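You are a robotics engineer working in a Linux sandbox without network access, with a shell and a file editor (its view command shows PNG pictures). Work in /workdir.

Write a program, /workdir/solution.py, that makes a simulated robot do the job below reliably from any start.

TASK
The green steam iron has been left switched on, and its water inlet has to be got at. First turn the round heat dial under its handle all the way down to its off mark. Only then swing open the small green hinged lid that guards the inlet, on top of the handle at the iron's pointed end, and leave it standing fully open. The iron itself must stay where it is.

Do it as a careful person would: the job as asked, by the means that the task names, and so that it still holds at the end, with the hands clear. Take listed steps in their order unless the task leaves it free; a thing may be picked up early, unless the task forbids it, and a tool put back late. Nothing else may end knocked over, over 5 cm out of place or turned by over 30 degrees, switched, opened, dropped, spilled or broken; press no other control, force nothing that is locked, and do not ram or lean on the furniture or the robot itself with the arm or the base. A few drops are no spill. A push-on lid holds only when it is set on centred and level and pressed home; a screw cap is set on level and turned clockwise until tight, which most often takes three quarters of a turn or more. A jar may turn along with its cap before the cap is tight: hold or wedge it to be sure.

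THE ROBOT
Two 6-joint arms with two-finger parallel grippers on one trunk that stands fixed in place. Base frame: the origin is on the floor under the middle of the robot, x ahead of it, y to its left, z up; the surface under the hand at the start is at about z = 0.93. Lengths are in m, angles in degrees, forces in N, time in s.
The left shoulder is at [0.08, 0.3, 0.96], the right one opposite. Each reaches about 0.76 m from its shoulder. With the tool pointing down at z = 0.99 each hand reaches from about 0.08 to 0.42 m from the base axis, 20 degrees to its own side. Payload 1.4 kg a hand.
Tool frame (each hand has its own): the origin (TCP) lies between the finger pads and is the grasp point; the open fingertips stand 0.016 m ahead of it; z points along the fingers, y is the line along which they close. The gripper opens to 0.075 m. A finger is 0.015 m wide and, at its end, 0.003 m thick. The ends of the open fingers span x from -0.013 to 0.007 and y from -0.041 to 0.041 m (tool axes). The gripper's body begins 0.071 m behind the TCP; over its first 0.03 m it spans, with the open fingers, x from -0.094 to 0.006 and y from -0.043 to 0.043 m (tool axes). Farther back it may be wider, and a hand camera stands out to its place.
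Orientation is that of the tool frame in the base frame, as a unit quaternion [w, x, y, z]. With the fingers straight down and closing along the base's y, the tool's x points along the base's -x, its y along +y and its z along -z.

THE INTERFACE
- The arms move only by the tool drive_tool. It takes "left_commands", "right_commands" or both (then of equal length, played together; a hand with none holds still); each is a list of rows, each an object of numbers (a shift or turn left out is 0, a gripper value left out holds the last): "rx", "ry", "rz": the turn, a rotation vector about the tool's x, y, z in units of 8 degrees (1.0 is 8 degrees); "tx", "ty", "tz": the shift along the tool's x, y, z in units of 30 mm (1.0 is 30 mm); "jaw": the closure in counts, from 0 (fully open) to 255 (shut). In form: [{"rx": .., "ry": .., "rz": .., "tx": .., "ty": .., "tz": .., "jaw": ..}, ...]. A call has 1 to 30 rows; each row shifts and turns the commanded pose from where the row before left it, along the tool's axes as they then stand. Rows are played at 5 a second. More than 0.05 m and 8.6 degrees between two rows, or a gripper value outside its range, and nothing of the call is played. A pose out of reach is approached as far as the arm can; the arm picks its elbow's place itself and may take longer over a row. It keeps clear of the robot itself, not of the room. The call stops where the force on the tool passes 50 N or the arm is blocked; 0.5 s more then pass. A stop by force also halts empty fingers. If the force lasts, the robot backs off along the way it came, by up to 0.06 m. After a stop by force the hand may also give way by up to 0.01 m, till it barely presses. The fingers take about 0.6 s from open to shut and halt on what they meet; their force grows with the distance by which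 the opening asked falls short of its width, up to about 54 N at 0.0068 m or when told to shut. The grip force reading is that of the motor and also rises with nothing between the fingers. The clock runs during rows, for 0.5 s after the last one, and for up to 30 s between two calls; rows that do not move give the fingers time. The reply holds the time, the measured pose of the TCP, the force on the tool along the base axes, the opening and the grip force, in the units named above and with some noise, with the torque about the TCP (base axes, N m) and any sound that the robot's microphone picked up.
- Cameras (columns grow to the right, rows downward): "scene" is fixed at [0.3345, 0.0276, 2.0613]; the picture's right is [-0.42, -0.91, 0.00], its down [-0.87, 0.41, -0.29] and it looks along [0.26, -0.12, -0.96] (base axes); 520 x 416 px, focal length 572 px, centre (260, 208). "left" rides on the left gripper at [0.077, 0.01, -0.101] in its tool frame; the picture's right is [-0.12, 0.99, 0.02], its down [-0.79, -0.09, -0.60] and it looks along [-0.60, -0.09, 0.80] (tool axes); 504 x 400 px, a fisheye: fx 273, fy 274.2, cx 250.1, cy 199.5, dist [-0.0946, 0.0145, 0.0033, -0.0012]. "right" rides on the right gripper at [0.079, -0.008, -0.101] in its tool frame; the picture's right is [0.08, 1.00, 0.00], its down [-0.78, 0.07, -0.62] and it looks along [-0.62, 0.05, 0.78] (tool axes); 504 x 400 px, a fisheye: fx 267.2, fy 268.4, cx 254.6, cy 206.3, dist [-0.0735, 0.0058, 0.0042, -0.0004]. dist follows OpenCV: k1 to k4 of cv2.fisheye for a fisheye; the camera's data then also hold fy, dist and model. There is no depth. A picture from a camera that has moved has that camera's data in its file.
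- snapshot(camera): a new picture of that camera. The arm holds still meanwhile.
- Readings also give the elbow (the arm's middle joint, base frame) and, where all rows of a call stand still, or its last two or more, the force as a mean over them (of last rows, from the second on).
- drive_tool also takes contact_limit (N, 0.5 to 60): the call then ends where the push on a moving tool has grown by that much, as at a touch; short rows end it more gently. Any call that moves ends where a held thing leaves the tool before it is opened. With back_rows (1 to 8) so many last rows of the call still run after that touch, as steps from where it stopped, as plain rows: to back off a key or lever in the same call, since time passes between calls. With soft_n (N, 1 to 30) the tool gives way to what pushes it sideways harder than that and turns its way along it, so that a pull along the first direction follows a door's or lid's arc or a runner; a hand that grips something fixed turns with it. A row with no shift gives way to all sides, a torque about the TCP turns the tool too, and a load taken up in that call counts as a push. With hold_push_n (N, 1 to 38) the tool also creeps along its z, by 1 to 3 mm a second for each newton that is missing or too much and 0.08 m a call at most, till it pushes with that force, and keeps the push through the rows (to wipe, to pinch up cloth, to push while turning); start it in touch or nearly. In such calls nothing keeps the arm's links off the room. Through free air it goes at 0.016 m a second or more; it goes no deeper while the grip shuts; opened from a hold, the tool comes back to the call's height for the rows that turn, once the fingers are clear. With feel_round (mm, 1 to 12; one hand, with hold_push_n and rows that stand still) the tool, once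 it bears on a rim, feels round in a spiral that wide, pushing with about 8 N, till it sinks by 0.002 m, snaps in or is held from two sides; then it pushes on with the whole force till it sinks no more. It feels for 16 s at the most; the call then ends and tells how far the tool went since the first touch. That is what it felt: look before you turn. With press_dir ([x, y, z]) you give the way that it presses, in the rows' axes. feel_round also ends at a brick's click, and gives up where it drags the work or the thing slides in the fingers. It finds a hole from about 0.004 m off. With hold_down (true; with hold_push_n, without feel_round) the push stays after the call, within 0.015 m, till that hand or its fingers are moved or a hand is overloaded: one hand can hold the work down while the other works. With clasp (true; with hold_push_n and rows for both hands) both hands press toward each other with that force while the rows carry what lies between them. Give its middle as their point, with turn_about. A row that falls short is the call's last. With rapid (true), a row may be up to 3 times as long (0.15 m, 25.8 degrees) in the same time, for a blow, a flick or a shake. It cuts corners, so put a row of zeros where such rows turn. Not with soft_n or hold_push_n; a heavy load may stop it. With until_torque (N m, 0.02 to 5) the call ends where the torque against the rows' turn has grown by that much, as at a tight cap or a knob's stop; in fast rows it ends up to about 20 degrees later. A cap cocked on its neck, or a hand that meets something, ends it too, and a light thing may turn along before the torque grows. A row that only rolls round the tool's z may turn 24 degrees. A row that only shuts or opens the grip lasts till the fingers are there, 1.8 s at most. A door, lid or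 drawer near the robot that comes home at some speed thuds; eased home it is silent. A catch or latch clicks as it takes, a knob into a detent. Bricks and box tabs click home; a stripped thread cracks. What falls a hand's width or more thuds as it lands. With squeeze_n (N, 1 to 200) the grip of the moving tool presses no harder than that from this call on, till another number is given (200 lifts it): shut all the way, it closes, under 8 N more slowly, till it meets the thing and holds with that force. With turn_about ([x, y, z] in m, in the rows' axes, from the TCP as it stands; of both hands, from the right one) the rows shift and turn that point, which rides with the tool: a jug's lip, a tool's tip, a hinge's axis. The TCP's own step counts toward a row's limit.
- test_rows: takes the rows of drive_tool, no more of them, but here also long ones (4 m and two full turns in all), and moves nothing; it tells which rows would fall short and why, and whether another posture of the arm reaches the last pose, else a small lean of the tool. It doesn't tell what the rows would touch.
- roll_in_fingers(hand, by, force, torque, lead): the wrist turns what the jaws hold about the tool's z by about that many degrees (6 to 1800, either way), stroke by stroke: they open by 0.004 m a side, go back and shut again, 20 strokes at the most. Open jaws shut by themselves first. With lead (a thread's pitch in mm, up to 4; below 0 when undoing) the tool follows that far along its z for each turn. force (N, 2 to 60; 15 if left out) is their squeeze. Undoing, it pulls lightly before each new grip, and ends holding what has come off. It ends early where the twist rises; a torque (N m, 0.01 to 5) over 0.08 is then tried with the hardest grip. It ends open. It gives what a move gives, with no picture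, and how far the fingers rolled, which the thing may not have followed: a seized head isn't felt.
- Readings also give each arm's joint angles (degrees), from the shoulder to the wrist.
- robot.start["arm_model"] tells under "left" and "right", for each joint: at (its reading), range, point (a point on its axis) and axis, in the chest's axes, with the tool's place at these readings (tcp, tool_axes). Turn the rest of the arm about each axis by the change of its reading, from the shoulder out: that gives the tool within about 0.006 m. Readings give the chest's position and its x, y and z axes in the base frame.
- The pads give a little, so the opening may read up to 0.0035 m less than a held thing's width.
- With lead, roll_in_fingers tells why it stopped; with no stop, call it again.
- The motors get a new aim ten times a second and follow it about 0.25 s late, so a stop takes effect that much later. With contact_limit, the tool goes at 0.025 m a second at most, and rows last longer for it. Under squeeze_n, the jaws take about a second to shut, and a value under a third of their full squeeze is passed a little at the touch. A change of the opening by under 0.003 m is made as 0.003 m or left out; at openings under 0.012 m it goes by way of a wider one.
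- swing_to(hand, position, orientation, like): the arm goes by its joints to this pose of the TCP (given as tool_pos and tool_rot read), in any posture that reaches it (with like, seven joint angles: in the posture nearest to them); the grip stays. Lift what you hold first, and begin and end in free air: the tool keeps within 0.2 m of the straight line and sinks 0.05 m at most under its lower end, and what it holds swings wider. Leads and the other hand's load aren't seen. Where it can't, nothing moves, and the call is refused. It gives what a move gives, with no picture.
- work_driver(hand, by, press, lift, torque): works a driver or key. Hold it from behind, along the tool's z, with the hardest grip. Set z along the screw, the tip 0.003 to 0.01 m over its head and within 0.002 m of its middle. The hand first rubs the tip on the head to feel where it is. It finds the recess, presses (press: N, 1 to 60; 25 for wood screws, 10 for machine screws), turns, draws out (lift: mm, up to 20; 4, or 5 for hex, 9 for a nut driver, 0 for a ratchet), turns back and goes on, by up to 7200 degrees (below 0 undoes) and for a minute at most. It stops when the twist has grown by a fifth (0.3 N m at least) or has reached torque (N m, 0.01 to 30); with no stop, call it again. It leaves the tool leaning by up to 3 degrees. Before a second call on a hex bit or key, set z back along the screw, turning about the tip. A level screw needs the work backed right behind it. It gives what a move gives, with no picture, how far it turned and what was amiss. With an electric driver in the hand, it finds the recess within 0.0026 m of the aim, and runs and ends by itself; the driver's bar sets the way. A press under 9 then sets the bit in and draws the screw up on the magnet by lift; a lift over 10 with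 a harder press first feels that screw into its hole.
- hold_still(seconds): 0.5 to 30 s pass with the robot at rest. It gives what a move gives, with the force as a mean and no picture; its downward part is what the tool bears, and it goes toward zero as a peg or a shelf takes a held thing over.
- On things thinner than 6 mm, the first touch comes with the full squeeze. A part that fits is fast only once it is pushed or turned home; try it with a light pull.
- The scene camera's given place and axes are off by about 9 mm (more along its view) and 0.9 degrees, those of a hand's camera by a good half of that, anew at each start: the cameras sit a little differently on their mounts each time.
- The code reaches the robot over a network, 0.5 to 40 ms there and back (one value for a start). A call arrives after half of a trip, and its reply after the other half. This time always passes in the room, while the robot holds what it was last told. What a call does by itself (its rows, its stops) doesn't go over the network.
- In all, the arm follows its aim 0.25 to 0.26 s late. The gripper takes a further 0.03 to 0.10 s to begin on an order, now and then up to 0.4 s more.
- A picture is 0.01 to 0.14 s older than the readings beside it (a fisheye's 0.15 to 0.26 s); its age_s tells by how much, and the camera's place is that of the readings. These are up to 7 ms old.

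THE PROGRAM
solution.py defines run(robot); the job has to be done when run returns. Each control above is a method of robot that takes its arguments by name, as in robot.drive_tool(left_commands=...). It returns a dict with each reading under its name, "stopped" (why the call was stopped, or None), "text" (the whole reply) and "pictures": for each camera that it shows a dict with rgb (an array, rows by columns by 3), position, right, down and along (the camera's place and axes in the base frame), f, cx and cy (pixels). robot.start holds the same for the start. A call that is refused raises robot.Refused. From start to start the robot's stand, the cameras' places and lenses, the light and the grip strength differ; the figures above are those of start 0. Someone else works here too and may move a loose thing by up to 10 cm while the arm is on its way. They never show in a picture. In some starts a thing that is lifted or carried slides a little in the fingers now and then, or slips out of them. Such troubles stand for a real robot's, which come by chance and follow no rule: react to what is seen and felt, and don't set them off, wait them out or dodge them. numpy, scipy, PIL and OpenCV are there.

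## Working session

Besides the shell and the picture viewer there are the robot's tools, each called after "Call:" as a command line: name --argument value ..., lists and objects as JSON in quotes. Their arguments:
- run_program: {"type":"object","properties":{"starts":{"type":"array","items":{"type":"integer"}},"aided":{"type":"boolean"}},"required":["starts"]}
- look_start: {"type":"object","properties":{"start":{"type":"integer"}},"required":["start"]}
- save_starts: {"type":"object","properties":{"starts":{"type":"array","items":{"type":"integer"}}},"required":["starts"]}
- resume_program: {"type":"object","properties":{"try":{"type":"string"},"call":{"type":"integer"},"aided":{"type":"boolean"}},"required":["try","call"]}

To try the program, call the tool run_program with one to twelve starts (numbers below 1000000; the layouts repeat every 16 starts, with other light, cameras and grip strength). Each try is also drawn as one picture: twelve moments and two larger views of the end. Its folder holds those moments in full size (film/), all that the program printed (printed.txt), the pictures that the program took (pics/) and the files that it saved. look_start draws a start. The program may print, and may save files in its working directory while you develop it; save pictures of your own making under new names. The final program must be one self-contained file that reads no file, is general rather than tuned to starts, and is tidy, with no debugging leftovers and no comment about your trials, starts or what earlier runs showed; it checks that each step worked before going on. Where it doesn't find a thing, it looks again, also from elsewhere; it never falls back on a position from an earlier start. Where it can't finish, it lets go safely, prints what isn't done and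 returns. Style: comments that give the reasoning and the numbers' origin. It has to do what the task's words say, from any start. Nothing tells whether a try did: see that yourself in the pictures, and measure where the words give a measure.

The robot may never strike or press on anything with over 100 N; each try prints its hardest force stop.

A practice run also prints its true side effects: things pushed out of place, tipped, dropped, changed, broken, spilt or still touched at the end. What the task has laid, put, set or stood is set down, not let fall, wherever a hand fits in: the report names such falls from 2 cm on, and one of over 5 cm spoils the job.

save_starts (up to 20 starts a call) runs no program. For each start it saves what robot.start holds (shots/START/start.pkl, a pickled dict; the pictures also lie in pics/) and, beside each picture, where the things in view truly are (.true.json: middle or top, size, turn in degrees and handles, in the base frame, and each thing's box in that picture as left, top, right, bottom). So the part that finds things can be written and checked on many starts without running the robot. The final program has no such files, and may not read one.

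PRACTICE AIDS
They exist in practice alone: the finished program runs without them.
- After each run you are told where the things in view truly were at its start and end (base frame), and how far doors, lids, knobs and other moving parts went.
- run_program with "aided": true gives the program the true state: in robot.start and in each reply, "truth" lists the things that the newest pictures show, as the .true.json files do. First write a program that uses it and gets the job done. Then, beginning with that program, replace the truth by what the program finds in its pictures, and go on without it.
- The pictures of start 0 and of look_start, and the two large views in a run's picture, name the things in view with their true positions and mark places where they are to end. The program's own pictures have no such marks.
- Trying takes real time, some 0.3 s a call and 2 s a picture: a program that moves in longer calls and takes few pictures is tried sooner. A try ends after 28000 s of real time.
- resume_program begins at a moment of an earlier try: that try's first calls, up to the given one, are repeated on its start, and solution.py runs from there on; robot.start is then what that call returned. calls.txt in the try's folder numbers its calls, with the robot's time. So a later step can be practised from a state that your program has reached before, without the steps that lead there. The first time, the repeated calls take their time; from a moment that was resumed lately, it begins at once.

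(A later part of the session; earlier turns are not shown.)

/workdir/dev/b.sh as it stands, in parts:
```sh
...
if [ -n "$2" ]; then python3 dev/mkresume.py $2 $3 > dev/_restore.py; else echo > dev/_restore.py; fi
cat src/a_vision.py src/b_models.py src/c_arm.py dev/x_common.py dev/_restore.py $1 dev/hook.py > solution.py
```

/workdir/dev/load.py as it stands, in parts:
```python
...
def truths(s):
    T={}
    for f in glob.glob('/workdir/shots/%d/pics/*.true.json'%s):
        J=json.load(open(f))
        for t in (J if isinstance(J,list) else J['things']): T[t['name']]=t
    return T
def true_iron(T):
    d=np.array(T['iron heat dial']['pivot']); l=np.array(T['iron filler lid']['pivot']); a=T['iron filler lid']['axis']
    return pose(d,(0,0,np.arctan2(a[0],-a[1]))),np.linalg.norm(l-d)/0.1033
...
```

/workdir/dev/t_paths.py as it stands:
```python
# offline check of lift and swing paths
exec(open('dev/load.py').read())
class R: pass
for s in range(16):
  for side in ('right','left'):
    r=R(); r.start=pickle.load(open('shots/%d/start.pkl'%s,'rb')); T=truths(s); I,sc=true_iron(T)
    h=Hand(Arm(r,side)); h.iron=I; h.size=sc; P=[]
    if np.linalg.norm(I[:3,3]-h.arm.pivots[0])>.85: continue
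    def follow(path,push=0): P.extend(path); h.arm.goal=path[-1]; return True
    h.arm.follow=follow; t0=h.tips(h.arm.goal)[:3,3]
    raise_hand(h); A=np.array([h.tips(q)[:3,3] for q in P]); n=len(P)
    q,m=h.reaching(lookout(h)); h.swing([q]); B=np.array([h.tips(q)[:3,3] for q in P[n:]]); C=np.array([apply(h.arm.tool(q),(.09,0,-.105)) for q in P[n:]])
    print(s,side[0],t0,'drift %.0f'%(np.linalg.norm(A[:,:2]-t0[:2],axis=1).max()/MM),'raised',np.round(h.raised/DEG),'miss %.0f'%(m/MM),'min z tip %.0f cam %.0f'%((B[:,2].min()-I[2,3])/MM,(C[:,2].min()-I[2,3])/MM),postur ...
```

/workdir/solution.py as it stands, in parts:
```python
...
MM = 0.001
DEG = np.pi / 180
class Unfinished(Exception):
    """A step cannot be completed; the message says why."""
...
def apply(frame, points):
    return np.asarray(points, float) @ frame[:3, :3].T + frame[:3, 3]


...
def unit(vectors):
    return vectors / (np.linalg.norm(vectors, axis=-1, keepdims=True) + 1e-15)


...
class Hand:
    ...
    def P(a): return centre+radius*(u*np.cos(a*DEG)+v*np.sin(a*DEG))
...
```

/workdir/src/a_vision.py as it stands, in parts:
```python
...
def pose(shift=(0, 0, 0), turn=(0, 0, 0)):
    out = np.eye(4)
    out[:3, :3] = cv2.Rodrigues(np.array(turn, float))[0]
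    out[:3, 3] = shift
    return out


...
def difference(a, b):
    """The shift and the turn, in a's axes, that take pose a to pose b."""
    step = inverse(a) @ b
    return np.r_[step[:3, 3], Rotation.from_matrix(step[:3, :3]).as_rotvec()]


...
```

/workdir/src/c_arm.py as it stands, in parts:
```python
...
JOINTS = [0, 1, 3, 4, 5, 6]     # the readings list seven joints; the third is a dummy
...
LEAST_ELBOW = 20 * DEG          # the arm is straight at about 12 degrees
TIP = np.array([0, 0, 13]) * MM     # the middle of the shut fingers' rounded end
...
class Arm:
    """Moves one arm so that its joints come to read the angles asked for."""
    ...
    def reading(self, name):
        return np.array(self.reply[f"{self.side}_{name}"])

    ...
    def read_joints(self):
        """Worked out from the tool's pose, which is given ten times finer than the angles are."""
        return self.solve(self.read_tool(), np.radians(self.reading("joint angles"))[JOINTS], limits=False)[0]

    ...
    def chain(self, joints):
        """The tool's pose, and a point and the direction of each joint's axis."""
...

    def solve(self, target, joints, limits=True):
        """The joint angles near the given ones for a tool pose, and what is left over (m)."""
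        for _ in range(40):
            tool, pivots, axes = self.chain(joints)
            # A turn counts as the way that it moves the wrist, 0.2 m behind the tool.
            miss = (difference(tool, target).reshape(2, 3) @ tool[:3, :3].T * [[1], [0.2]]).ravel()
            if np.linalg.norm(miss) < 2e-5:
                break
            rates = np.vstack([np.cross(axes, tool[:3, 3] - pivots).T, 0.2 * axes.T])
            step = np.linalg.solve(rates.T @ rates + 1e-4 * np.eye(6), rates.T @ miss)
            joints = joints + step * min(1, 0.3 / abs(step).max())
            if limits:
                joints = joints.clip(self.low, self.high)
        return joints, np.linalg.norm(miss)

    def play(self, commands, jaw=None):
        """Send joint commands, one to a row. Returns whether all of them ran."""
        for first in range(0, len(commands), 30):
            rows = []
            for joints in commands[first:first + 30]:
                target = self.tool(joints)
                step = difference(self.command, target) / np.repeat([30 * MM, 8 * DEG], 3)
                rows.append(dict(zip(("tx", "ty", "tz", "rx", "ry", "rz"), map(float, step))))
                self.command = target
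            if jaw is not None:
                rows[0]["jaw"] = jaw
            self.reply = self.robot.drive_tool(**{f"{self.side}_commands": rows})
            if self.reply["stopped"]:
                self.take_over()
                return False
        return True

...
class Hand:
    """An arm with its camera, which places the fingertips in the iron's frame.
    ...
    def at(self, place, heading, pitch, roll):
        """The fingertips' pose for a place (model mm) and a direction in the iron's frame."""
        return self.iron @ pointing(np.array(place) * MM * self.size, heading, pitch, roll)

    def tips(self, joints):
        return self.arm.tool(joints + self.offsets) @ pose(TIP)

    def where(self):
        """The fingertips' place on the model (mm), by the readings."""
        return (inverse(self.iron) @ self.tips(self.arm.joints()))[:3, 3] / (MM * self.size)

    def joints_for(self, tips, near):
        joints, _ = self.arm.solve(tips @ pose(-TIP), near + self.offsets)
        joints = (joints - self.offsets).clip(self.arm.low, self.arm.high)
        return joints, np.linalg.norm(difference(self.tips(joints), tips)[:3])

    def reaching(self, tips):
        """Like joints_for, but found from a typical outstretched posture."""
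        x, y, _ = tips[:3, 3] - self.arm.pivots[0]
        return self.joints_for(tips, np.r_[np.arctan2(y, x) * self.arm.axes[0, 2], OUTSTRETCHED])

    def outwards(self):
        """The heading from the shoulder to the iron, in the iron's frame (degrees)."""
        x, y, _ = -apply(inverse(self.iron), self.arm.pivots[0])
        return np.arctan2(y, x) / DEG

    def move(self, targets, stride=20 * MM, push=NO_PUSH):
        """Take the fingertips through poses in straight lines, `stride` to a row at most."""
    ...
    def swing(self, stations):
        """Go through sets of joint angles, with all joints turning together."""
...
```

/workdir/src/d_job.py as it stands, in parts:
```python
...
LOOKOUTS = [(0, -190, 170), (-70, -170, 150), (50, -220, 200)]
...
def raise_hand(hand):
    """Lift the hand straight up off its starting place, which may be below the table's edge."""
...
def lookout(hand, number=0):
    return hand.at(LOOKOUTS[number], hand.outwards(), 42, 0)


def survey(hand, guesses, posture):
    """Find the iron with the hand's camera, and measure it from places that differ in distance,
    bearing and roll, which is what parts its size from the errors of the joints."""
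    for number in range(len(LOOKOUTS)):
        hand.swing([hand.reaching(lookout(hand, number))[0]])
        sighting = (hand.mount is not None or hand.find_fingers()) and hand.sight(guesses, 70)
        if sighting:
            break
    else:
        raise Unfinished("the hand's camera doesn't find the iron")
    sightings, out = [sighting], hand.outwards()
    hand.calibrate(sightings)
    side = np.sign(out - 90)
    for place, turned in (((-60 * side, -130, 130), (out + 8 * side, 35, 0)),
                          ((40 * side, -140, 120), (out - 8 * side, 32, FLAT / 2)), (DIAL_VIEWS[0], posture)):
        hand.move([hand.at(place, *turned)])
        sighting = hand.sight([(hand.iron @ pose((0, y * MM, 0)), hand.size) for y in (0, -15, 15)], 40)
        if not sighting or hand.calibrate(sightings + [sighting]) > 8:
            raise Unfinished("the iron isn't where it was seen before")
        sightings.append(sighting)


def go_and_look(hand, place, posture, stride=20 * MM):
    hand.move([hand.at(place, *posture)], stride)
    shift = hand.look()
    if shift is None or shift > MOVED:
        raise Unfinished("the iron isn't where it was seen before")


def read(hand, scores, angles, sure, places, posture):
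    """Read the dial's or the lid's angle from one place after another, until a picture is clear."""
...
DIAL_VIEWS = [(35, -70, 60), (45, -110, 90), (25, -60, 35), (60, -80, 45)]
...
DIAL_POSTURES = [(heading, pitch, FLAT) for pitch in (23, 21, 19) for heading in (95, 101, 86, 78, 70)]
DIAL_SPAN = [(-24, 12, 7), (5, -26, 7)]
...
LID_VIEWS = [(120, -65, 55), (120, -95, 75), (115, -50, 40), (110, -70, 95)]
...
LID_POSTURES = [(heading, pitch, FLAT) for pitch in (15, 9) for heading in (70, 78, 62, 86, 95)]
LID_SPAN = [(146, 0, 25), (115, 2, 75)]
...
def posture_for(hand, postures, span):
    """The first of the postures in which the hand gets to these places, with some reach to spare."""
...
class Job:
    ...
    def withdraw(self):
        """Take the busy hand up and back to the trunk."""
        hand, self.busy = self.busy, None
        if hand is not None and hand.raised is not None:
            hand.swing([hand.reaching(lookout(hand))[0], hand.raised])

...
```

```bash
cd /workdir && cat src/b_models.py
```

```text
# ---------------------------------------------------------------------------
# The iron and the fingers, as measured in close pictures from many sides
# ---------------------------------------------------------------------------

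# The iron's frame: origin under the dial's middle, x towards the pointed end, z up.
# Sizes are mm on an iron 315 mm long; the size of the one at hand is measured in the run.
# A part is its squareness (2 is round) and its cross sections: middle (x, z), half axis
# within the iron's middle plane (x, z) and half width.
SEAM_Z = -52.2      # where the green body ends above the sole
BODY = 2.95, [(x, SEAM_Z, 0, height, width) for x, height, width in (
    (-137.7, 33.9, 66.9), (-120, 41.5, 71), (-100, 46.1, 71.1), (-40, 51.9, 65.6), (20, 51.4, 59.2),
    (60, 50.6, 53.3), (100, 49.4, 42.3), (130, 41, 26.9), (155, 23.3, 13.1), (174, 4.3, 2.5))]
HANDLE = 3.05, [(-95.1, 46.9, 0.9, 17.5, 19.6), (-49.6, 51.9, 0.2, 15, 18.1), (-6.1, 52.6, 5.9, 15.2, 18.5),
                (41.3, 43.8, -0.2, 15.7, 22.9), (72.2, 37.3, 0.8, 19.3, 21.6), (104.1, 24, 6.8, 16, 22.2),
                (129.1, 2.5, 7.7, 12, 21.1), (145.8, -24.2, 7, 9.6, 15.9), (167.5, -45.8, 1.5, 1.9, 6.5)]
REAR_POST = 5, [(-104.3, -25, 29.9, 0, 32.6), (-104.1, -4.9, 28.2, 0, 32.3), (-108.1, 11, 21.4, 0, 27.6),
                (-102.9, 45, 21.6, 0, 28.4), (-106.4, 62, 15.6, 0, 28.4), (-112.1, 67.6, 9.2, 0, 23.8)]
FRONT_POST = 3, [(91.6, -10, 44.5, 0, 20.6), (91.1, 16, 27.7, 0, 20.7), (81.1, 25.3, 26.9, 0, 18.2)]
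STEAM_BUTTON = 2.4, [(40, 62.8, 10.6, -1.5, 11.9), (40.3, 66.7, 10.3, -1, 11.2)]
SPRAY_BUTTON = 2, [(68.8, 57, 7.4, -1.9, 7.7), (70.4, 61.8, 5.6, -1.8, 5.6)]
DIAL_TOP, DIAL_RADIUS = 4.8, 34.0
DIAL = 2, [(0, -1, 34.8, 0, 34.8), (0, DIAL_TOP, DIAL_RADIUS, 0, DIAL_RADIUS)]
# Two radial ribs stand on the dial. At the off stop they point these ways (degrees
# anticlockwise from x); more heat turns them anticlockwise, by up to DIAL_RANGE.
RIBS_AT_OFF, DIAL_RANGE = np.array([30, 150]), 270
RIB_FROM, RIB_TO, RIB_HALF_WIDTH, RIB_TOP = 21, 33, 2.8, 7.8
# The lid is given from its hinge, as it lies when it is 15 degrees ajar.
HINGE = np.array([89.7, 0, 51.3])
LID = 4, [(0, -0.5, 1.2, 2.7, 12.8), (14.9, -2.5, 0.4, 1.9, 14.2), (32.7, -8.4, 0.5, 2.1, 13.9),
          (41.6, -12.4, 0.7, 1.7, 6.5)]
LID_AS_GIVEN, LID_RANGE = 15, 85

# A finger's cross sections in the tool frame (mm): z, x from and to, y from and to.
FINGER = [(16, -3.5, 1.5, 0, 2), (12, -10.6, 6.3, 0, 1.8), (-13.7, -33.8, 6.3, 1, 6.3),
          (-53, -57.6, 6.3, 1.9, 22.6), (-66, -60, 6.3, 2.7, 23.5)]


def rings(part, around, count):
    squareness, sections = part[0], np.array(part[1], float)
    way = np.r_[0, np.cumsum(np.linalg.norm(np.diff(sections[:, :2], axis=0), axis=1))]
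    x, z, dx, dz, width = PchipInterpolator(way, sections)(np.linspace(0, way[-1], count)).T[:, :, None]
    angle = np.linspace(0, 2 * np.pi, around, endpoint=False)
    radius = (abs(np.cos(angle)) ** squareness + abs(np.sin(angle)) ** squareness) ** (-1 / squareness)
    a, b = radius * np.cos(angle), radius * np.sin(angle)
    return np.stack([x + dx * a, width * b, z + dz * a], -1)


def lid_frame(opening):
    """The lid's pose on the iron (mm) when it is open by so many degrees."""
    return pose(HINGE, (0, (LID_AS_GIVEN - opening) * DEG, 0))


def iron_shape(opening=LID_AS_GIVEN, fine=2):
    """The whole iron; its part 0 is the lid."""
    body = rings(BODY, 24 * fine, 30 * fine)
    body[..., 2] = np.maximum(body[..., 2], SEAM_Z)
    return Shape([(DARK, apply(lid_frame(opening), rings(LID, 10 * fine, 10 * fine))), (DARK, body),
                  (BEIGE, rings(HANDLE, 12 * fine, 30 * fine)), (DARK, rings(REAR_POST, 14 * fine, 12 * fine)),
                  (DARK, rings(FRONT_POST, 12 * fine, 5 * fine)), (BEIGE, rings(DIAL, 32 * fine, 2)),
                  (AMBER, rings(STEAM_BUTTON, 12 * fine, 2)), (DARK, rings(SPRAY_BUTTON, 8 * fine, 2))])


def finger_shape(opening):
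    z = np.r_[np.arange(16, 12, -1), np.arange(12, -67, -1.5)]
    table = np.array(FINGER, float)[::-1].T
    x0, x1, y0, y1 = (np.interp(z, table[0], column) for column in table[1:])
    finger = np.stack([np.c_[x1, y0, z], np.c_[x1, y1, z], np.c_[x0, y1, z], np.c_[x0, y0, z]], 1)
    finger[..., 1] += opening / 2 / MM
    return Shape([(DARK, finger), (DARK, finger * [1, -1, 1])])


def hide_gripper(view, tool, opening=None):
    """Mark the gripper's body as unusable in a hand picture, and the fingers too if their
    opening is given. `tool` is the tool frame in the camera's."""
    hidden = np.zeros_like(view.usable)
    block = [(x, y, z) for x in (8, -90) for y in np.linspace(-48, 48, 5) for z in (-62, -130)]
    cv2.fillConvexPoly(hidden, cv2.convexHull(np.int32(view.pixels(apply(tool, np.array(block) * MM)))), 1)
    if opening is not None:
        fingers = finger_shape(opening)
        for quad in np.int32(view.pixels(apply(tool, fingers.corners)))[fingers.faces]:
            cv2.fillConvexPoly(hidden, quad, 1)
    view.usable[cv2.dilate(hidden, np.ones((11, 11))) > 0] = 0


SURE_FIT = 0.62


def spot_iron(view):
    """Find the iron in the scene picture. Returns how well it fits, and its pose in the
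    camera's frame if it were of the model's size: one picture cannot tell size from distance."""
    light, red, yellow = np.moveaxis(cv2.GaussianBlur(view.lab, (0, 0), 1.2), 2, 0)
    # Under any colour cast the iron is darker and greener than the picture's median, and
    # hardly yellower. An iron-sized patch of that counts, a whole floor of it does not.
    green = np.float32((light < np.median(light) + 5) & (red < np.median(red) - 2.5)
                       & (abs(yellow - np.median(yellow) + 4) < 10))
    patch = cv2.GaussianBlur(green, (0, 0), 14) - 0.8 * cv2.GaussianBlur(green, (0, 0), 45)
    rough, to_camera, found = iron_shape(fine=1), inverse(view.frame), []
    for _ in range(6):
        spot = cv2.minMaxLoc(patch)[3]
        cv2.circle(patch, spot, 45, -1.0, -1)
        ray = view.frame[:3, :3] @ view.ray(spot)
        # Heights from a low table to a high counter, and every heading.
        places = [view.frame[:3, 3] + ray * (z - view.frame[2, 3]) / ray[2] for z in (0.74, 0.84, 0.94, 1.03)]
        guesses = [to_camera @ pose(place, (0, 0, heading * DEG))
                   for place in places for heading in range(0, 360, 10)]
        for _, placed in search(view, rough, guesses, 40)[:3]:
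            for _ in range(2):      # it stands level: take out the tilt that the fit adds
                share, placed, _ = fit([(view, iron_shape())], placed, (0.05, 0.03), (6, 4, 3, 2.5))
                placed = to_camera @ levelled(view.frame @ placed)
            found.append((share, placed))
        if found and max(share for share, _ in found) > SURE_FIT:
            break
    return max(found, key=lambda result: result[0], default=(0.0, None))


def heading_of(frame):
    return np.arctan2(frame[1, 0], frame[0, 0])


def levelled(frame):
    return pose(frame[:3, 3], (0, 0, heading_of(frame)))


def resized(placed, size):
    """The pose of an iron of another size that looks the same from the camera."""
    out = placed.copy()
    out[:3, 3] *= size
    return out


def dial_scores(view, placed, settings):
    """For each setting of the dial: how much darker the picture is where the ribs' sides would
    be than just beside the ribs. Their tops look like the dial's face and tell nothing."""
    foot = np.array([(RIB_FROM, -RIB_HALF_WIDTH), (RIB_TO, -RIB_HALF_WIDTH),
                     (RIB_TO, RIB_HALF_WIDTH), (RIB_FROM, RIB_HALF_WIDTH)])
    rib = np.array([[(*(a + along * (b - a)), DIAL_TOP + up * (RIB_TOP - DIAL_TOP))
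                     for along in np.linspace(0.1, 0.9, 6) for up in (0.3, 0.7)]
                    for a, b in zip(foot, np.roll(foot, -1, 0))])
    areas = np.cross(np.c_[np.roll(foot, -1, 0) - foot, np.zeros(4)], [0, 0, 1])
    lightness = np.log(view.colour[..., 0] + 10)    # ratios hold under any light

    def brightness(angle):
        turned = placed @ pose(turn=(0, 0, angle * DEG))
        facing = np.maximum(((inverse(turned)[:3, 3] - rib.mean(1) * MM) * areas).sum(1), 0)
        pixels = view.pixels(apply(turned, rib * MM))
        if not view.sample(view.usable, pixels).all():
            return np.nan
        return view.sample(lightness, pixels).mean(1) @ facing / facing.sum()

    # 18 degrees to either side is clear of a rib. Both ribs should show, so neither counts past 0.3.
    left, middle, right = (np.vectorize(brightness)(settings[:, None] + RIBS_AT_OFF + side) for side in (-18, 0, 18))
    return np.nan_to_num(0.3 * np.tanh(((left + right) / 2 - middle) / 0.3)).mean(1)


def lid_scores(view, placed, openings):
    """For each opening of the lid: the share of its outline that lies on edges."""
    lid, scores = Shape([(DARK, rings(LID, 20, 20))]), []
    for opening in openings:
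        outline = lid.outline(view, placed @ resized(lid_frame(opening), MM))
        if len(outline) < 10:
            scores.append(0)
            continue
        offset, weight = view.nearest_edges(outline, 3)
        scores.append(np.mean(weight * np.exp(-(offset / 1.5) ** 2)))
    return np.array(scores)
```

```bash
cd /workdir && python - <<'E'
import re
p='src/c_arm.py'; s=open(p).read()
old=s[s.index("    def solve(self"):s.index("    def play(self")]
new='''    def solve(self, target, joints, limits=True):
        """The joint angles, near the given ones, that come closest to a tool pose."""
        low, high = (self.low, self.high) if limits else (-np.inf, np.inf)
        for _ in range(40):
            tool, pivots, axes = self.chain(joints)
            # A turn counts as the way that it moves the wrist, 0.2 m behind the tool.
            miss = (difference(tool, target).reshape(2, 3) @ tool[:3, :3].T * [[1], [0.2]]).ravel()
            rates = np.vstack([np.cross(axes, tool[:3, 3] - pivots).T, 0.2 * axes.T])
            for _ in range(2):      # once more without the joints that press on their limits
                step = np.linalg.solve(rates.T @ rates + 1e-4 * np.eye(6), rates.T @ miss)
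                rates[:, np.where(step < 0, joints <= low, joints >= high)] = 0
            if abs(step).max() < 2e-5:
                break
            joints = (joints + step * min(1, 0.3 / abs(step).max())).clip(low, high)
        return joints

'''
s=s.replace(old,new)
s=s.replace('np.radians(self.reading("joint angles"))[JOINTS], limits=False)[0]','np.radians(self.reading("joint angles"))[JOINTS], limits=False)')
old=s[s.index("    def joints_for(self"):s.index("    def reaching(self")]
new='''    def joints_for(self, tips, near):
        """Joint angles for a pose of the fingertips, and by how much they miss its place (m)."""
        joints = self.arm.solve(tips @ pose(-TIP), near + self.offsets)
        joints = (joints - self.offsets).clip(self.arm.low, self.arm.high)
        return joints, np.linalg.norm(difference(self.tips(joints), tips)[:3])

'''
s=s.replace(old,new)
open(p,'w').write(s)
E
cat dev/load.py; python dev/t_paths.py; python - <<'E'
import pickle
s=pickle.load(open('/workdir/shots/0/start.pkl','rb'))
print(s['arm_model']['right'])
E
```

```text
import pickle,sys,glob,json,time,numpy as np
exec(''.join(open(f).read() for f in sorted(glob.glob('/workdir/src/*.py'))))
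np.set_printoptions(suppress=True,precision=2,linewidth=200)
def note(*a,**k): pass
def survey7():
    D=pickle.load(open('/workdir/runs/004_start7/log.pkl','rb'))
    S=[l for l in D['log'] if l['kind']=='snap' and l['cam']!='scene'][3:]
    _,P=pickle.load(open('/workdir/dev/shape.pkl','rb')); out=[]
    for l,(R,t) in zip(S,P):
        T=np.eye(4); T[:3,:3]=R; T[:3,3]=t; v=View(l['rep']['pictures']['right']); v.rgb=l['rep']['pictures']['right']['rgb']; out.append((v,T))
    return out
def bgr(v): return (cv2.cvtColor(v.lab,cv2.COLOR_Lab2BGR).clip(0,1)**0.75*255).astype(np.uint8)
def zoom(v,T,centre,half_mm,n=500):
    c=apply(T,np.array(centre)*MM); p=v.pixels(c); h=half_mm*MM/np.linalg.norm(c)*v.focal[0]; k=n/2/h
    up=unit(v.pixels(apply(T,(np.array(centre)+[0,1,3])*MM))-p); A=np.array([[-up[1],up[0]],[-up[0],-up[1]]])*k
    M=np.c_[A,n/2-A@p]
    return cv2.warpAffine(bgr(v),M,(n,n),flags=cv2.INTER_CUBIC),lambda px:np.int32(np.round(px@A.T+M[:,2]))
def tile(ims,nc,name='m0.png'):
    ims=list(ims)
    while len(ims)%nc: ims.append(ims[0]*0)
    cv2.imwrite(name,np.vstack([np.hstack(ims[i:i+nc]) for i in range(0,len(ims),nc)]))
def truths(s):
    T={}
    for f in glob.glob('/workdir/shots/%d/pics/*.true.json'%s):
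        J=json.load(open(f))
        for t in (J if isinstance(J,list) else J['things']): T[t['name']]=t
    return T
def true_iron(T):
    d=np.array(T['iron heat dial']['pivot']); l=np.array(T['iron filler lid']['pivot']); a=T['iron filler lid']['axis']
    return pose(d,(0,0,np.arctan2(a[0],-a[1]))),np.linalg.norm(l-d)/0.1033
def sights(r):
    L=pickle.load(open('/workdir/runs/%s/log.pkl'%r,'rb')); width=0
    for a,k,o in L['log']:
        if a=='snapshot': pic=o
        if a=='sight':
            v=View(pic['pictures'][o['side']]); hide_gripper(v,inverse(o['mount']),0)
            T={t['name']:t for t in pic.get('truth') or []}
            yield k,v,o,[T[n]['now'] if n in T else np.nan for n in ('iron heat dial','iron filler lid')]
0 r [ 0.23 -0.46  1.02] drift 1 raised [-46. -16.  68.  87.  84.  -7.] miss 6 min z tip 165 cam 171 (95, 23, 90) (70, 15, 90)
0 l [0.31 0.3  1.02] drift 1 raised [ -0. -14.  66.  87.  90.  -0.] miss 9 min z tip 163 cam 167 (86, 23, 90) None
1 r [ 0.4  -0.3   0.87] drift 1 raised [-0.  2. 71. 77. 90.  0.] miss 0 min z tip 156 cam 168 (95, 23, 90) (70, 15, 90)
1 l [0.4  0.3  0.87] drift 1 raised [ 1.  3. 70. 77. 90.  0.] miss 0 min z tip 156 cam 168 (95, 23, 90) (70, 15, 90)
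2 r [ 0.3  -0.3   0.87] drift 1 raised [  1. -14.  71.  87.  90.   0.] miss 5 min z tip 163 cam 170 (95, 23, 90) (70, 15, 90)
2 l [0.31 0.3  0.87] drift 1 raised [  1. -13.  70.  87.  90.   0.] miss 10 min z tip 160 cam 162 (78, 23, 90) None
3 r [ 0.24 -0.46  1.02] drift 2 raised [-45. -14.  72.  87.  85.  -7.] miss 0 min z tip 165 cam 177 (95, 23, 90) (70, 15, 90)
3 l [0.3  0.3  1.02] drift 0 raised [ -0. -14.  72.  86.  90.  -0.] miss 0 min z tip 165 cam 177 (86, 23, 90) None
4 r [ 0.31 -0.3   0.87] drift 1 raised [  0. -20.  97.  72.  90.   0.] miss 0 min z tip 151 cam 163 (95, 23, 90) (70, 15, 90)
4 l [0.39 0.3  0.88] drift 0 raised [ 0. -2. 83. 69. 90.  0.] miss 0 min z tip 151 cam 163 (95, 23, 90) (70, 15, 90)
5 r [ 0.31 -0.3   0.87] drift 1 raised [ -0. -18.  93.  75.  90.   0.] miss 0 min z tip 154 cam 166 (95, 23, 90) (70, 15, 90)
5 l [0.4  0.3  0.87] drift 1 raised [-0.  0. 78. 72. 90.  0.] miss 0 min z tip 154 cam 166 (95, 23, 90) (70, 15, 90)
6 r [ 0.24 -0.46  1.02] drift 1 raised [-46. -15.  69.  87.  84.  -7.] miss 0 min z tip 167 cam 179 (95, 23, 90) (70, 15, 90)
6 l [0.31 0.3  1.02] drift 1 raised [ -0. -15.  69.  86.  90.  -0.] miss 10 min z tip 159 cam 161 (78, 23, 90) None
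7 r [ 0.4  -0.3   0.87] drift 1 raised [-0.  3. 50. 82. 90. -0.] miss 0 min z tip 171 cam 183 (95, 23, 90) (70, 15, 90)
8 r [ 0.24 -0.46  1.02] drift 2 raised [-44. -14.  72.  87.  85.  -7.] miss 0 min z tip 165 cam 177 (95, 23, 90) (70, 15, 90)
8 l [0.3  0.3  1.02] drift 0 raised [  1. -14.  72.  87.  90.   0.] miss 6 min z tip 161 cam 167 (78, 23, 90) None
9 r [ 0.3  -0.3   0.87] drift 1 raised [ -1. -20.  96.  74.  90.  -0.] miss 0 min z tip 151 cam 163 (95, 23, 90) (70, 15, 90)
9 l [0.4  0.3  0.87] drift 0 raised [-0. -1. 81. 70. 90.  0.] miss 0 min z tip 151 cam 163 (95, 23, 90) (62, 15, 90)
10 r [ 0.31 -0.3   0.87] drift 1 raised [ -1. -16.  87.  79.  90.  -0.] miss 0 min z tip 156 cam 168 (95, 23, 90) (70, 15, 90)
10 l [0.4  0.3  0.87] drift 1 raised [ 0.  3. 71. 77. 90. -0.] miss 0 min z tip 156 cam 168 (70, 23, 90) None
11 r [ 0.24 -0.46  1.02] drift 1 raised [-46. -15.  67.  87.  84.  -7.] miss 18 min z tip 158 cam 153 (95, 21, 90) (70, 15, 90)
11 l [0.3  0.3  1.02] drift 1 raised [ -1. -14.  66.  87.  90.  -0.] miss 6 min z tip 166 cam 173 (95, 23, 90) (62, 9, 90)
12 r [ 0.4  -0.3   0.87] drift 1 raised [-0.  2. 74. 75. 90.  0.] miss 0 min z tip 155 cam 167 (95, 23, 90) (70, 15, 90)
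12 l [0.4  0.3  0.87] drift 1 raised [ 1.  2. 73. 75. 90.  0.] miss 0 min z tip 155 cam 167 (95, 23, 90) (70, 15, 90)
13 r [ 0.29 -0.38  0.87] drift 1 raised [-20. -14.  68.  86.  87.  -4.] miss 12 min z tip 158 cam 159 (95, 23, 90) (70, 15, 90)
13 l [0.24 0.46 1.02] drift 1 raised [-46. -15.  68.  87.  84.  -7.] miss 7 min z tip 162 cam 167 (86, 23, 90) None
14 r [ 0.24 -0.46  1.02] drift 1 raised [-46. -17.  74.  84.  84.  -8.] miss 5 min z tip 162 cam 169 (95, 23, 90) (70, 15, 90)
14 l [0.31 0.3  1.02] drift 1 raised [  0. -13.  70.  87.  90.   0.] miss 0 min z tip 166 cam 178 (95, 23, 90) (70, 15, 90)
15 r [ 0.24 -0.46  1.02] drift 1 raised [-46. -17.  67.  85.  83.  -7.] miss 14 min z tip 160 cam 159 (95, 23, 90) (70, 15, 90)
15 l [0.31 0.3  1.02] drift 1 raised [ -0. -16.  67.  84.  90.  -0.] miss 11 min z tip 162 cam 164 (86, 23, 90) None
{'at': [-36.2, 1.46, 0.0, 90.92, 88.16, 90.39, -35.64], 'range': [[-148.0, 173.0], [-88.0, 118.0], [0.0, 0.0], [2.0, 175.0], [-88.0, 88.0], [2.0, 178.0], [-118.0, 118.0]], 'point': [[0.06, -0.3, -0.0409], [0.0762, -0.3118, 0.0], [0.0762, -0.3118, 0.0], [0.0816, -0.3158, 0.2639], [0.2811, -0.4618, 0.3137], [0.3124, -0.4848, 0.2393], [0.2801, -0.4614, 0.2044]], 'axis': [[0.0, 0.0, 1.0], [0.5907, 0.8069, 0.0], [0.0, 0.0, 0.0], [0.5907, 0.8069, 0.0], [0.5907, 0.8069, 0.0], [-0.8069, 0.5906, 0.0093], [-0.0115, 0.0, -0.9999]], 'slides': [False, False, False, False, False, False, False], 'tcp': [0.2346, -0.461, 0.0739], 'tool_axes': [[-0.9999, 0.0098, 0.0115], [0.0098, 1.0, -0.0002], [-0.0115, 0.0, -0.9999]]}
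```

```bash
cd /workdir && python - <<'E'
p='src/c_arm.py'; s=open(p).read()
old='''    def outwards(self):'''
new='''    def within_reach(self, tips):
        """Joint angles for a viewpoint, drawn back on its level as far as the arm's length demands."""
        back = unit((self.arm.pivots[0] - tips[:3, 3]) * (1, 1, 0))
        for distance in np.arange(0, 0.3, 0.01):
            joints, miss = self.reaching(pose(distance * back) @ tips)
            if miss < MM and joints[2] > LEAST_ELBOW + 5 * DEG:
                return joints
        raise Unfinished("the iron is out of reach")

    def outwards(self):'''
s=s.replace(old,new)
open(p,'w').write(s)
p='src/d_job.py'; s=open(p).read()
s=s.replace("    return hand.at(LOOKOUTS[number], hand.outwards(), 42, 0)","    return hand.within_reach(hand.at(LOOKOUTS[number], hand.outwards(), 42, 0))")
s=s.replace("hand.swing([hand.reaching(lookout(hand, number))[0]])","hand.swing([lookout(hand, number)])")
s=s.replace("hand.swing([hand.reaching(lookout(hand))[0], hand.raised])","hand.swing([lookout(hand), hand.raised])")
s=s.replace("        hand.move([hand.at(place, *turned)])\n","        hand.move([hand.tips(hand.within_reach(hand.at(place, *turned)))])\n")
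s=s.replace("    hand.move([hand.at(place, *posture)], stride)\n    shift","    hand.move([hand.tips(hand.within_reach(hand.at(place, *posture)))], stride)\n    shift")
open(p,'w').write(s)
E
cat > dev/t_paths.py <<'E'
# offline check of lift and swing paths
exec(open('dev/load.py').read())
class R: pass
for s in range(16):
  for side in ('right','left'):
    r=R(); r.start=pickle.load(open('shots/%d/start.pkl'%s,'rb')); T=truths(s); I,sc=true_iron(T)
    h=Hand(Arm(r,side)); h.iron=I; h.size=sc; P=[]
    if np.linalg.norm(I[:3,3]-h.arm.pivots[0])>.85: continue
    def follow(path,push=0): P.extend(path); h.arm.goal=path[-1]; return True
    h.arm.follow=follow; t0=h.tips(h.arm.goal)[:3,3]
    raise_hand(h); A=np.array([h.tips(q)[:3,3] for q in P]); n=len(P)
    q=lookout(h); h.swing([q]); B=np.array([h.tips(q)[:3,3] for q in P[n:]]); C=np.array([apply(h.arm.tool(q),(.09,0,-.105)) for q in P[n:]])
    pd,pl=posture_for(h,DIAL_POSTURES,DIAL_SPAN),posture_for(h,LID_POSTURES,LID_SPAN)
    def bk(p,po):
        t=h.at(p,*po); return int(round(np.linalg.norm(h.tips(h.within_reach(t))[:3,3]-t[:3,3])/MM))
    print(s,side[0],'out %.0f'%h.outwards(),'min z tip %.0f cam %.0f'%((B[:,2].min()-I[2,3])/MM,(C[:,2].min()-I[2,3])/MM),pd,pl,[bk(p,(h.outwards(),42,0)) for p in LOOKOUTS],pd and [bk(p,pd) for p in DIAL_VIEWS],pl and [bk(p,pl) for p in LID_VIEWS])
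E
python dev/t_paths.py; cat src/*.py dev/hook.py > solution.py
```

```text
0 r out 119 min z tip 170 cam 182 (95, 23, 90) (70, 15, 90) [30, 70, 20] [0, 0, 0, 0] [0, 0, 0, 0]
0 l out 68 min z tip 170 cam 182 (86, 23, 90) None [40, 10, 100] [0, 0, 0, 0] None
1 r out 126 min z tip 156 cam 168 (95, 23, 90) (70, 15, 90) [0, 50, 0] [0, 0, 0, 0] [0, 1, 0, 0]
1 l out 74 min z tip 156 cam 168 (95, 23, 90) (70, 15, 90) [0, 0, 0] [0, 0, 0, 0] [0, 0, 0, 0]
2 r out 114 min z tip 167 cam 179 (95, 23, 90) (70, 15, 90) [30, 70, 10] [0, 0, 0, 0] [0, 0, 0, 0]
2 l out 65 min z tip 167 cam 179 (78, 23, 90) None [50, 10, 90] [0, 0, 0, 0] None
3 r out 116 min z tip 165 cam 177 (95, 23, 90) (70, 15, 90) [0, 40, 0] [0, 0, 0, 0] [0, 0, 0, 0]
3 l out 65 min z tip 165 cam 177 (86, 23, 90) None [10, 0, 50] [0, 0, 0, 0] None
4 r out 118 min z tip 151 cam 163 (95, 23, 90) (70, 15, 90) [0, 0, 0] [0, 0, 0, 0] [0, 0, 0, 0]
4 l out 64 min z tip 151 cam 163 (95, 23, 90) (70, 15, 90) [0, 0, 0] [0, 0, 0, 0] [0, 0, 0, 0]
5 r out 115 min z tip 154 cam 166 (95, 23, 90) (70, 15, 90) [0, 30, 0] [0, 0, 0, 0] [0, 0, 0, 0]
5 l out 66 min z tip 154 cam 166 (95, 23, 90) (70, 15, 90) [0, 0, 0] [0, 0, 0, 0] [0, 0, 0, 0]
6 r out 114 min z tip 167 cam 179 (95, 23, 90) (70, 15, 90) [0, 40, 0] [0, 0, 0, 0] [0, 0, 0, 0]
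6 l out 62 min z tip 167 cam 179 (78, 23, 90) None [50, 0, 100] [0, 0, 0, 0] None
7 r out 101 min z tip 171 cam 183 (95, 23, 90) (70, 15, 90) [0, 0, 0] [0, 0, 0, 0] [0, 0, 0, 0]
8 r out 118 min z tip 165 cam 177 (95, 23, 90) (70, 15, 90) [0, 40, 0] [0, 0, 0, 0] [0, 0, 0, 0]
8 l out 68 min z tip 165 cam 177 (78, 23, 90) None [30, 0, 70] [0, 0, 0, 0] None
9 r out 119 min z tip 151 cam 163 (95, 23, 90) (70, 15, 90) [0, 40, 0] [0, 0, 0, 0] [0, 0, 0, 0]
9 l out 70 min z tip 151 cam 163 (95, 23, 90) (62, 15, 90) [0, 0, 0] [0, 0, 0, 0] [0, 0, 0, 0]
10 r out 116 min z tip 156 cam 168 (95, 23, 90) (70, 15, 90) [0, 10, 0] [0, 0, 0, 0] [0, 0, 0, 0]
10 l out 67 min z tip 156 cam 168 (70, 23, 90) None [10, 0, 30] [0, 0, 0, 0] None
11 r out 117 min z tip 171 cam 183 (95, 21, 90) (70, 15, 90) [80, 120, 70] [0, 0, 0, 0] [0, 0, 0, 0]
11 l out 67 min z tip 171 cam 183 (95, 23, 90) (62, 9, 90) [30, 0, 80] [0, 0, 0, 0] [0, 0, 0, 0]
12 r out 118 min z tip 155 cam 167 (95, 23, 90) (70, 15, 90) [0, 0, 0] [0, 0, 0, 0] [0, 0, 0, 0]
12 l out 65 min z tip 155 cam 167 (95, 23, 90) (70, 15, 90) [0, 0, 0] [0, 0, 0, 0] [0, 0, 0, 0]
13 r out 113 min z tip 167 cam 179 (95, 23, 90) (70, 15, 90) [60, 90, 50] [0, 0, 0, 0] [0, 0, 0, 0]
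13 l out 63 min z tip 167 cam 179 (86, 23, 90) None [40, 0, 90] [0, 0, 0, 0] None
14 r out 118 min z tip 166 cam 178 (95, 23, 90) (70, 15, 90) [30, 70, 10] [0, 0, 0, 0] [0, 0, 0, 0]
14 l out 66 min z tip 166 cam 178 (95, 23, 90) (70, 15, 90) [0, 0, 40] [0, 0, 0, 0] [0, 0, 0, 0]
15 r out 114 min z tip 171 cam 183 (95, 23, 90) (70, 15, 90) [70, 100, 60] [0, 0, 0, 0] [0, 0, 0, 0]
15 l out 63 min z tip 171 cam 183 (86, 23, 90) None [60, 0, 120] [0, 0, 0, 0] None
```

Call:
run_program --starts '[0,1]' --aided true

```text
start 0: the program ran to its end; ended at 114 s after 71 calls; force stops 0; side effects: none; picture: runs/010_start0/film.png
truly, at the start (base frame, m): iron heat dial middle [0.679, -0.029, 0.996], turned to 90.0 degrees (shut 0.0, open 270.0); iron filler lid middle [0.668, -0.138, 1.041], turned to 15.0 degrees (shut 0.0, open 85.0); measuring jug middle [0.442, -0.413, 1.007], turned -46.0 degrees
truly, at the end (base frame, m): iron heat dial middle [0.679, -0.03, 0.996], turned to 0.0 degrees (shut 0.0, open 270.0); iron filler lid middle [0.669, -0.13, 1.064], turned to 85.0 degrees (shut 0.0, open 85.0); measuring jug middle [0.442, -0.413, 1.007], turned -46.0 degrees
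truly, parts that move: iron heat dial turns from 0 (shut) to 270 (open) degrees: 90 at the start, -0 to 90 on the way, 0 at the end; iron filler lid turns from 0 (shut) to 85 (open) degrees: 15 at the start, 14.8 to 85 on the way, 85 at the end; iron steam button slides from 0 (shut) to 5 (open) mm: -0 at the start, -0 to -0 on the way, -0 at the end; iron spray button slides from 0 (shut) to 5 (open) mm: -0 at the start, -0 to -0 on the way, -0 at the end
F [ 3.8 -4.8  9.9] 47.2 14.9 [0.679, -0.03, 0.994]
    f 4.2 33/61 off 2 [-22.6 -12.1   9.6] F [ 2.7 -6.2  8.8] 32.6 14.9 [0.679, -0.03, 0.994]
    f 3.8 38/61 off 2 [-24.8  -6.8   9.6] F [ 2.3 -6.5  9.1] 17.4 14.9 [0.679, -0.03, 0.994]
    f 3.6 44/61 off 2 [-25.8  -1.2   9.6] F [-0.2 -3.8  9.5] 1.4 14.9 [0.679, -0.03, 0.994]
    f 3.2 48/61 off 2 [-25.    2.7   9.7] F [-0.4 -6.6  9.8] -0.0 14.9 [0.679, -0.03, 0.994]
    f 3.2 51/61 off 2 [-24.4   5.2   9.6] F [ 0.2 -7.7 10. ] -0.0 14.9 [0.679, -0.03, 0.994]
    f 3.4 52/61 off 2 [-24.3   6.5   9.5] F [ 1.2 -8.5  9.5] -0.0 14.9 [0.679, -0.03, 0.994]
    f 4.0 52/61 off 2 [-24.2   6.8   9.7] F [ 0.1 -9.5 10.5] -0.0 14.8 [0.679, -0.03, 0.994]
    f 4.8 52/61 off 3 [-24.4   6.7  10.2] F [-1.2 -7.6 11.3] -0.0 14.8 [0.679, -0.03, 0.994]
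  [s7 c46 0.80] [ 33.8 -70.   56.6] step [0.9 0.2 1.3] -0.1
  read {'angle': 0.0, 'score': 0.295, 'truth': [0.0, 14.8]}
  posture {'side': 'right', 'posture': (70, 15, 90)}
  [s8 c48 0.85] [119.9 -62.3  57.2] step [-0.9 -1.3 -0.6] -0.3
  read {'angle': 15.5, 'score': 0.657, 'truth': [0.0, 14.8]}
  [s9 c51 0.74] [145.   -6.9  34.9] step [ 1.4  0.1 -0.3] 0.6
    [142.4  -3.1  29.3] F [ 1.  -2.4  0.6] 0.0 14.8 [0.679, -0.03, 0.994]
    f 0.0 1/45 off 1 [131.5  -2.8  34. ] F [ 1.1  0.3 -2.1] 0.0 17.1 [0.679, -0.03, 0.994]
    f 0.4 4/45 off 1 [131.4  -2.6  38. ] F [ 0.1  0.9 -2.6] 0.0 23.3 [0.679, -0.03, 0.994]
    f 0.5 8/45 off 2 [130.8  -2.   43.1] F [ 1.4 -0.3 -1.5] 0.0 31.7 [0.679, -0.03, 0.994]
    f 0.5 12/45 off 2 [129.6  -1.8  48.7] F [ 1.1  0.1 -2.2] 0.0 42.5 [0.679, -0.03, 0.994]
    f 0.5 16/45 off 2 [128.5  -1.9  51.8] F [-0.   0.7 -1.9] 0.0 48.5 [0.679, -0.03, 0.994]
    f 0.5 20/45 off 2 [127.3  -1.5  56.1] F [ 1.2  0.2 -3.2] 0.0 56.6 [0.679, -0.03, 0.994]
    f 0.5 23/45 off 2 [125.5  -1.5  59. ] F [ 0.4 -0.4 -3.1] 0.0 62.8 [0.679, -0.03, 0.994]
    f 0.6 30/45 off 1 [122.4  -2.2  65.7] F [-0.8  0.9 -2.5] 0.0 75.9 [0.679, -0.03, 0.994]
    f 0.2 32/45 off 1 [121.1  -2.8  67.2] F [ 0.7 -1.3 -1.7] 0.0 78.9 [0.679, -0.03, 0.994]
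    f 0.5 36/45 off 1 [119.   -3.1  70.2] F [ 2.2 -3.  -2.5] 0.0 85.0 [0.679, -0.03, 0.994]
    f 0.5 36/45 off 1 [118.9  -3.4  70.3] F [ 4.9 -5.7 -2.8] 0.0 85.0 [0.679, -0.03, 0.994]
    f 1.0 36/45 off 1 [119.   -3.6  70.3] F [ 4.  -5.3 -2.1] 0.0 85.0 [0.679, -0.03, 0.994]
  [s10 c69 0.70] [120.5 -62.6  54.4] step [-0.4 -0.1  0.1] -0.4
  read {'angle': 86.0, 'score': 0.798, 'truth': [0.0, 85.0]}
The dial is off and the lid stands fully open.

start 1: the program ran to its end; ended at 107 s after 70 calls; force stops 0; side effects: none; picture: runs/010_start1/film.png
truly, at the start (base frame, m): iron heat dial middle [0.682, 0.048, 0.913], turned to 90.0 degrees (shut 0.0, open 270.0); iron filler lid middle [0.67, -0.052, 0.954], turned to 15.0 degrees (shut 0.0, open 85.0); steam iron middle [0.68, 0.031, 0.913], turned -96.0 degrees; flap pocket middle [0.791, -0.321, 0.857], its own corners [[0.711, -0.146, 0.854], [0.604, -0.274, 0.854], [0.834, -0.482, 0.856], [0.957, -0.333, 0.857]], 100% lying open; iron spray button middle [0.675, -0.015, 0.965], slid to -0.0 (shut 0.0, open 0.004); iron steam button middle [0.678, 0.012, 0.971], slid to -0.0 (shut 0.0, open 0.004); mobile phone middle [0.571, 0.675, 0.857], turned -68.0 degrees
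truly, at the end (base frame, m): iron heat dial middle [0.682, 0.047, 0.913], turned to 0.0 degrees (shut 0.0, open 270.0); iron filler lid middle [0.671, -0.045, 0.975], turned to 85.0 degrees (shut 0.0, open 85.0); steam iron middle [0.68, 0.031, 0.913], turned -96.0 degrees; iron steam button middle [0.678, 0.012, 0.971], slid to -0.0 (shut 0.0, open 0.004); mobile phone middle [0.571, 0.675, 0.857], turned -68.0 degrees; iron spray button middle [0.675, -0.015, 0.965], slid to -0.0 (shut 0.0, open 0.004)
truly, parts that move: iron heat dial turns from 0 (shut) to 270 (open) degrees: 90 at the start, -0 to 90 on the way, 0 at the end; iron filler lid turns from 0 (shut) to 85 (open) degrees: 15 at the start, 14.8 to 85 on the way, 85 at the end; iron spray button slides from 0 (shut) to 4 (open) mm: -0 at the start, -0 to -0 on the way, -0 at the end; iron steam button slides from 0 (shut) to 4 (open) mm: -0 at the start, -0 to -0 on the way, -0 at the end
] F [ 3.1 -5.2 11.2] 31.2 14.9 [0.682, 0.047, 0.911]
    f 3.0 33/61 off 4 [-19.7  -9.8   9.1] F [ 3.  -5.7 11.3] 23.2 14.9 [0.682, 0.047, 0.911]
    f 3.0 38/61 off 4 [-21.1  -6.1   9.1] F [ 3.4 -5.4 10.7] 14.5 14.9 [0.682, 0.047, 0.911]
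    f 2.8 46/61 off 5 [-21.3   0.2   9.1] F [ 3.2 -7.5  9.6] -0.0 14.9 [0.682, 0.047, 0.911]
    f 1.4 49/61 off 3 [-22.7   3.3   9.2] F [ 4.4 -7.7 11.5] -0.0 14.9 [0.682, 0.047, 0.911]
    f 1.6 52/61 off 2 [-23.4   6.2   9.3] F [ 4.1 -6.6 11.8] -0.0 14.9 [0.682, 0.047, 0.911]
    f 1.8 53/61 off 2 [-23.1   6.8   9.2] F [ 3.6 -9.1 11.8] -0.0 14.9 [0.682, 0.047, 0.911]
    f 2.4 53/61 off 2 [-23.1   6.8   9.3] F [ 0.6 -5.8 12.3] -0.0 14.8 [0.682, 0.047, 0.911]
    f 3.2 53/61 off 3 [-22.6   7.    8.9] F [ 1.7 -9.2 12.2] -0.0 14.8 [0.682, 0.047, 0.911]
  [s7 c45 0.75] [ 31.4 -72.1  56.9] step [1.3 0.2 0.4] -0.2
  read {'angle': 0.0, 'score': 0.297, 'truth': [0.0, 14.8]}
  posture {'side': 'right', 'posture': (70, 15, 90)}
  [s8 c47 0.80] [120.3 -65.   53.9] step [-0.5 -1.5 -1.2] -0.1
  read {'angle': 14.0, 'score': 0.503, 'truth': [0.0, 14.8]}
  [s9 c50 0.78] [143.9  -8.5  35.2] step [0.9 0.1 0.3] 0.7
    [141.5  -3.7  27.5] F [ 2.4 -3.9  0.6] 0.0 14.8 [0.682, 0.047, 0.911]
    f 0.0 1/45 off 2 [132.1  -2.1  34.6] F [-0.9  1.1 -2.7] 0.0 17.5 [0.682, 0.047, 0.911]
    f 0.4 3/45 off 2 [132.2  -2.1  36.4] F [ 1.6 -0.1 -3. ] 0.0 20.7 [0.682, 0.047, 0.911]
    f 0.6 6/45 off 3 [132.4  -2.   41.4] F [ 0.5  0.9 -2.1] 0.0 28.9 [0.682, 0.047, 0.911]
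    f 0.8 10/45 off 3 [131.3  -2.   46.1] F [ 1.   0.5 -2.5] 0.0 36.3 [0.682, 0.047, 0.911]
    f 0.8 16/45 off 2 [128.4  -1.4  52.7] F [ 1.  -0.1 -2.2] 0.0 49.3 [0.682, 0.047, 0.911]
    f 0.5 18/45 off 2 [127.4  -1.4  54.7] F [ 1.   0.4 -2.5] 0.0 53.2 [0.682, 0.047, 0.911]
    f 0.8 24/45 off 2 [125.9  -1.6  60.3] F [ 0.   1.8 -2.6] 0.0 64.4 [0.682, 0.047, 0.911]
    f 0.5 28/45 off 1 [123.5  -1.7  64.1] F [ 1.7 -0.8 -2.4] 0.0 72.1 [0.682, 0.047, 0.911]
    f 0.5 32/45 off 1 [121.5  -1.9  67.1] F [ 1.   0.5 -2.3] 0.0 78.6 [0.682, 0.047, 0.911]
    f 0.5 36/45 off 2 [118.5  -2.9  69.1] F [ 1.1 -1.1 -2.5] 0.0 85.0 [0.682, 0.047, 0.911]
    f 0.5 36/45 off 2 [118.6  -3.3  69. ] F [ 3.5 -4.  -0.8] 0.0 85.0 [0.682, 0.047, 0.911]
    f 1.0 36/45 off 2 [118.7  -3.5  69.1] F [ 3.4 -1.8 -1.3] 0.0 85.0 [0.682, 0.047, 0.911]
  [s10 c68 0.67] [123.1 -61.9  56.1] step [-0.4  0.  -0.4] -0.6
  read {'angle': 86.0, 'score': 0.564, 'truth': [0.0, 85.0]}
The dial is off and the lid stands fully open.
```

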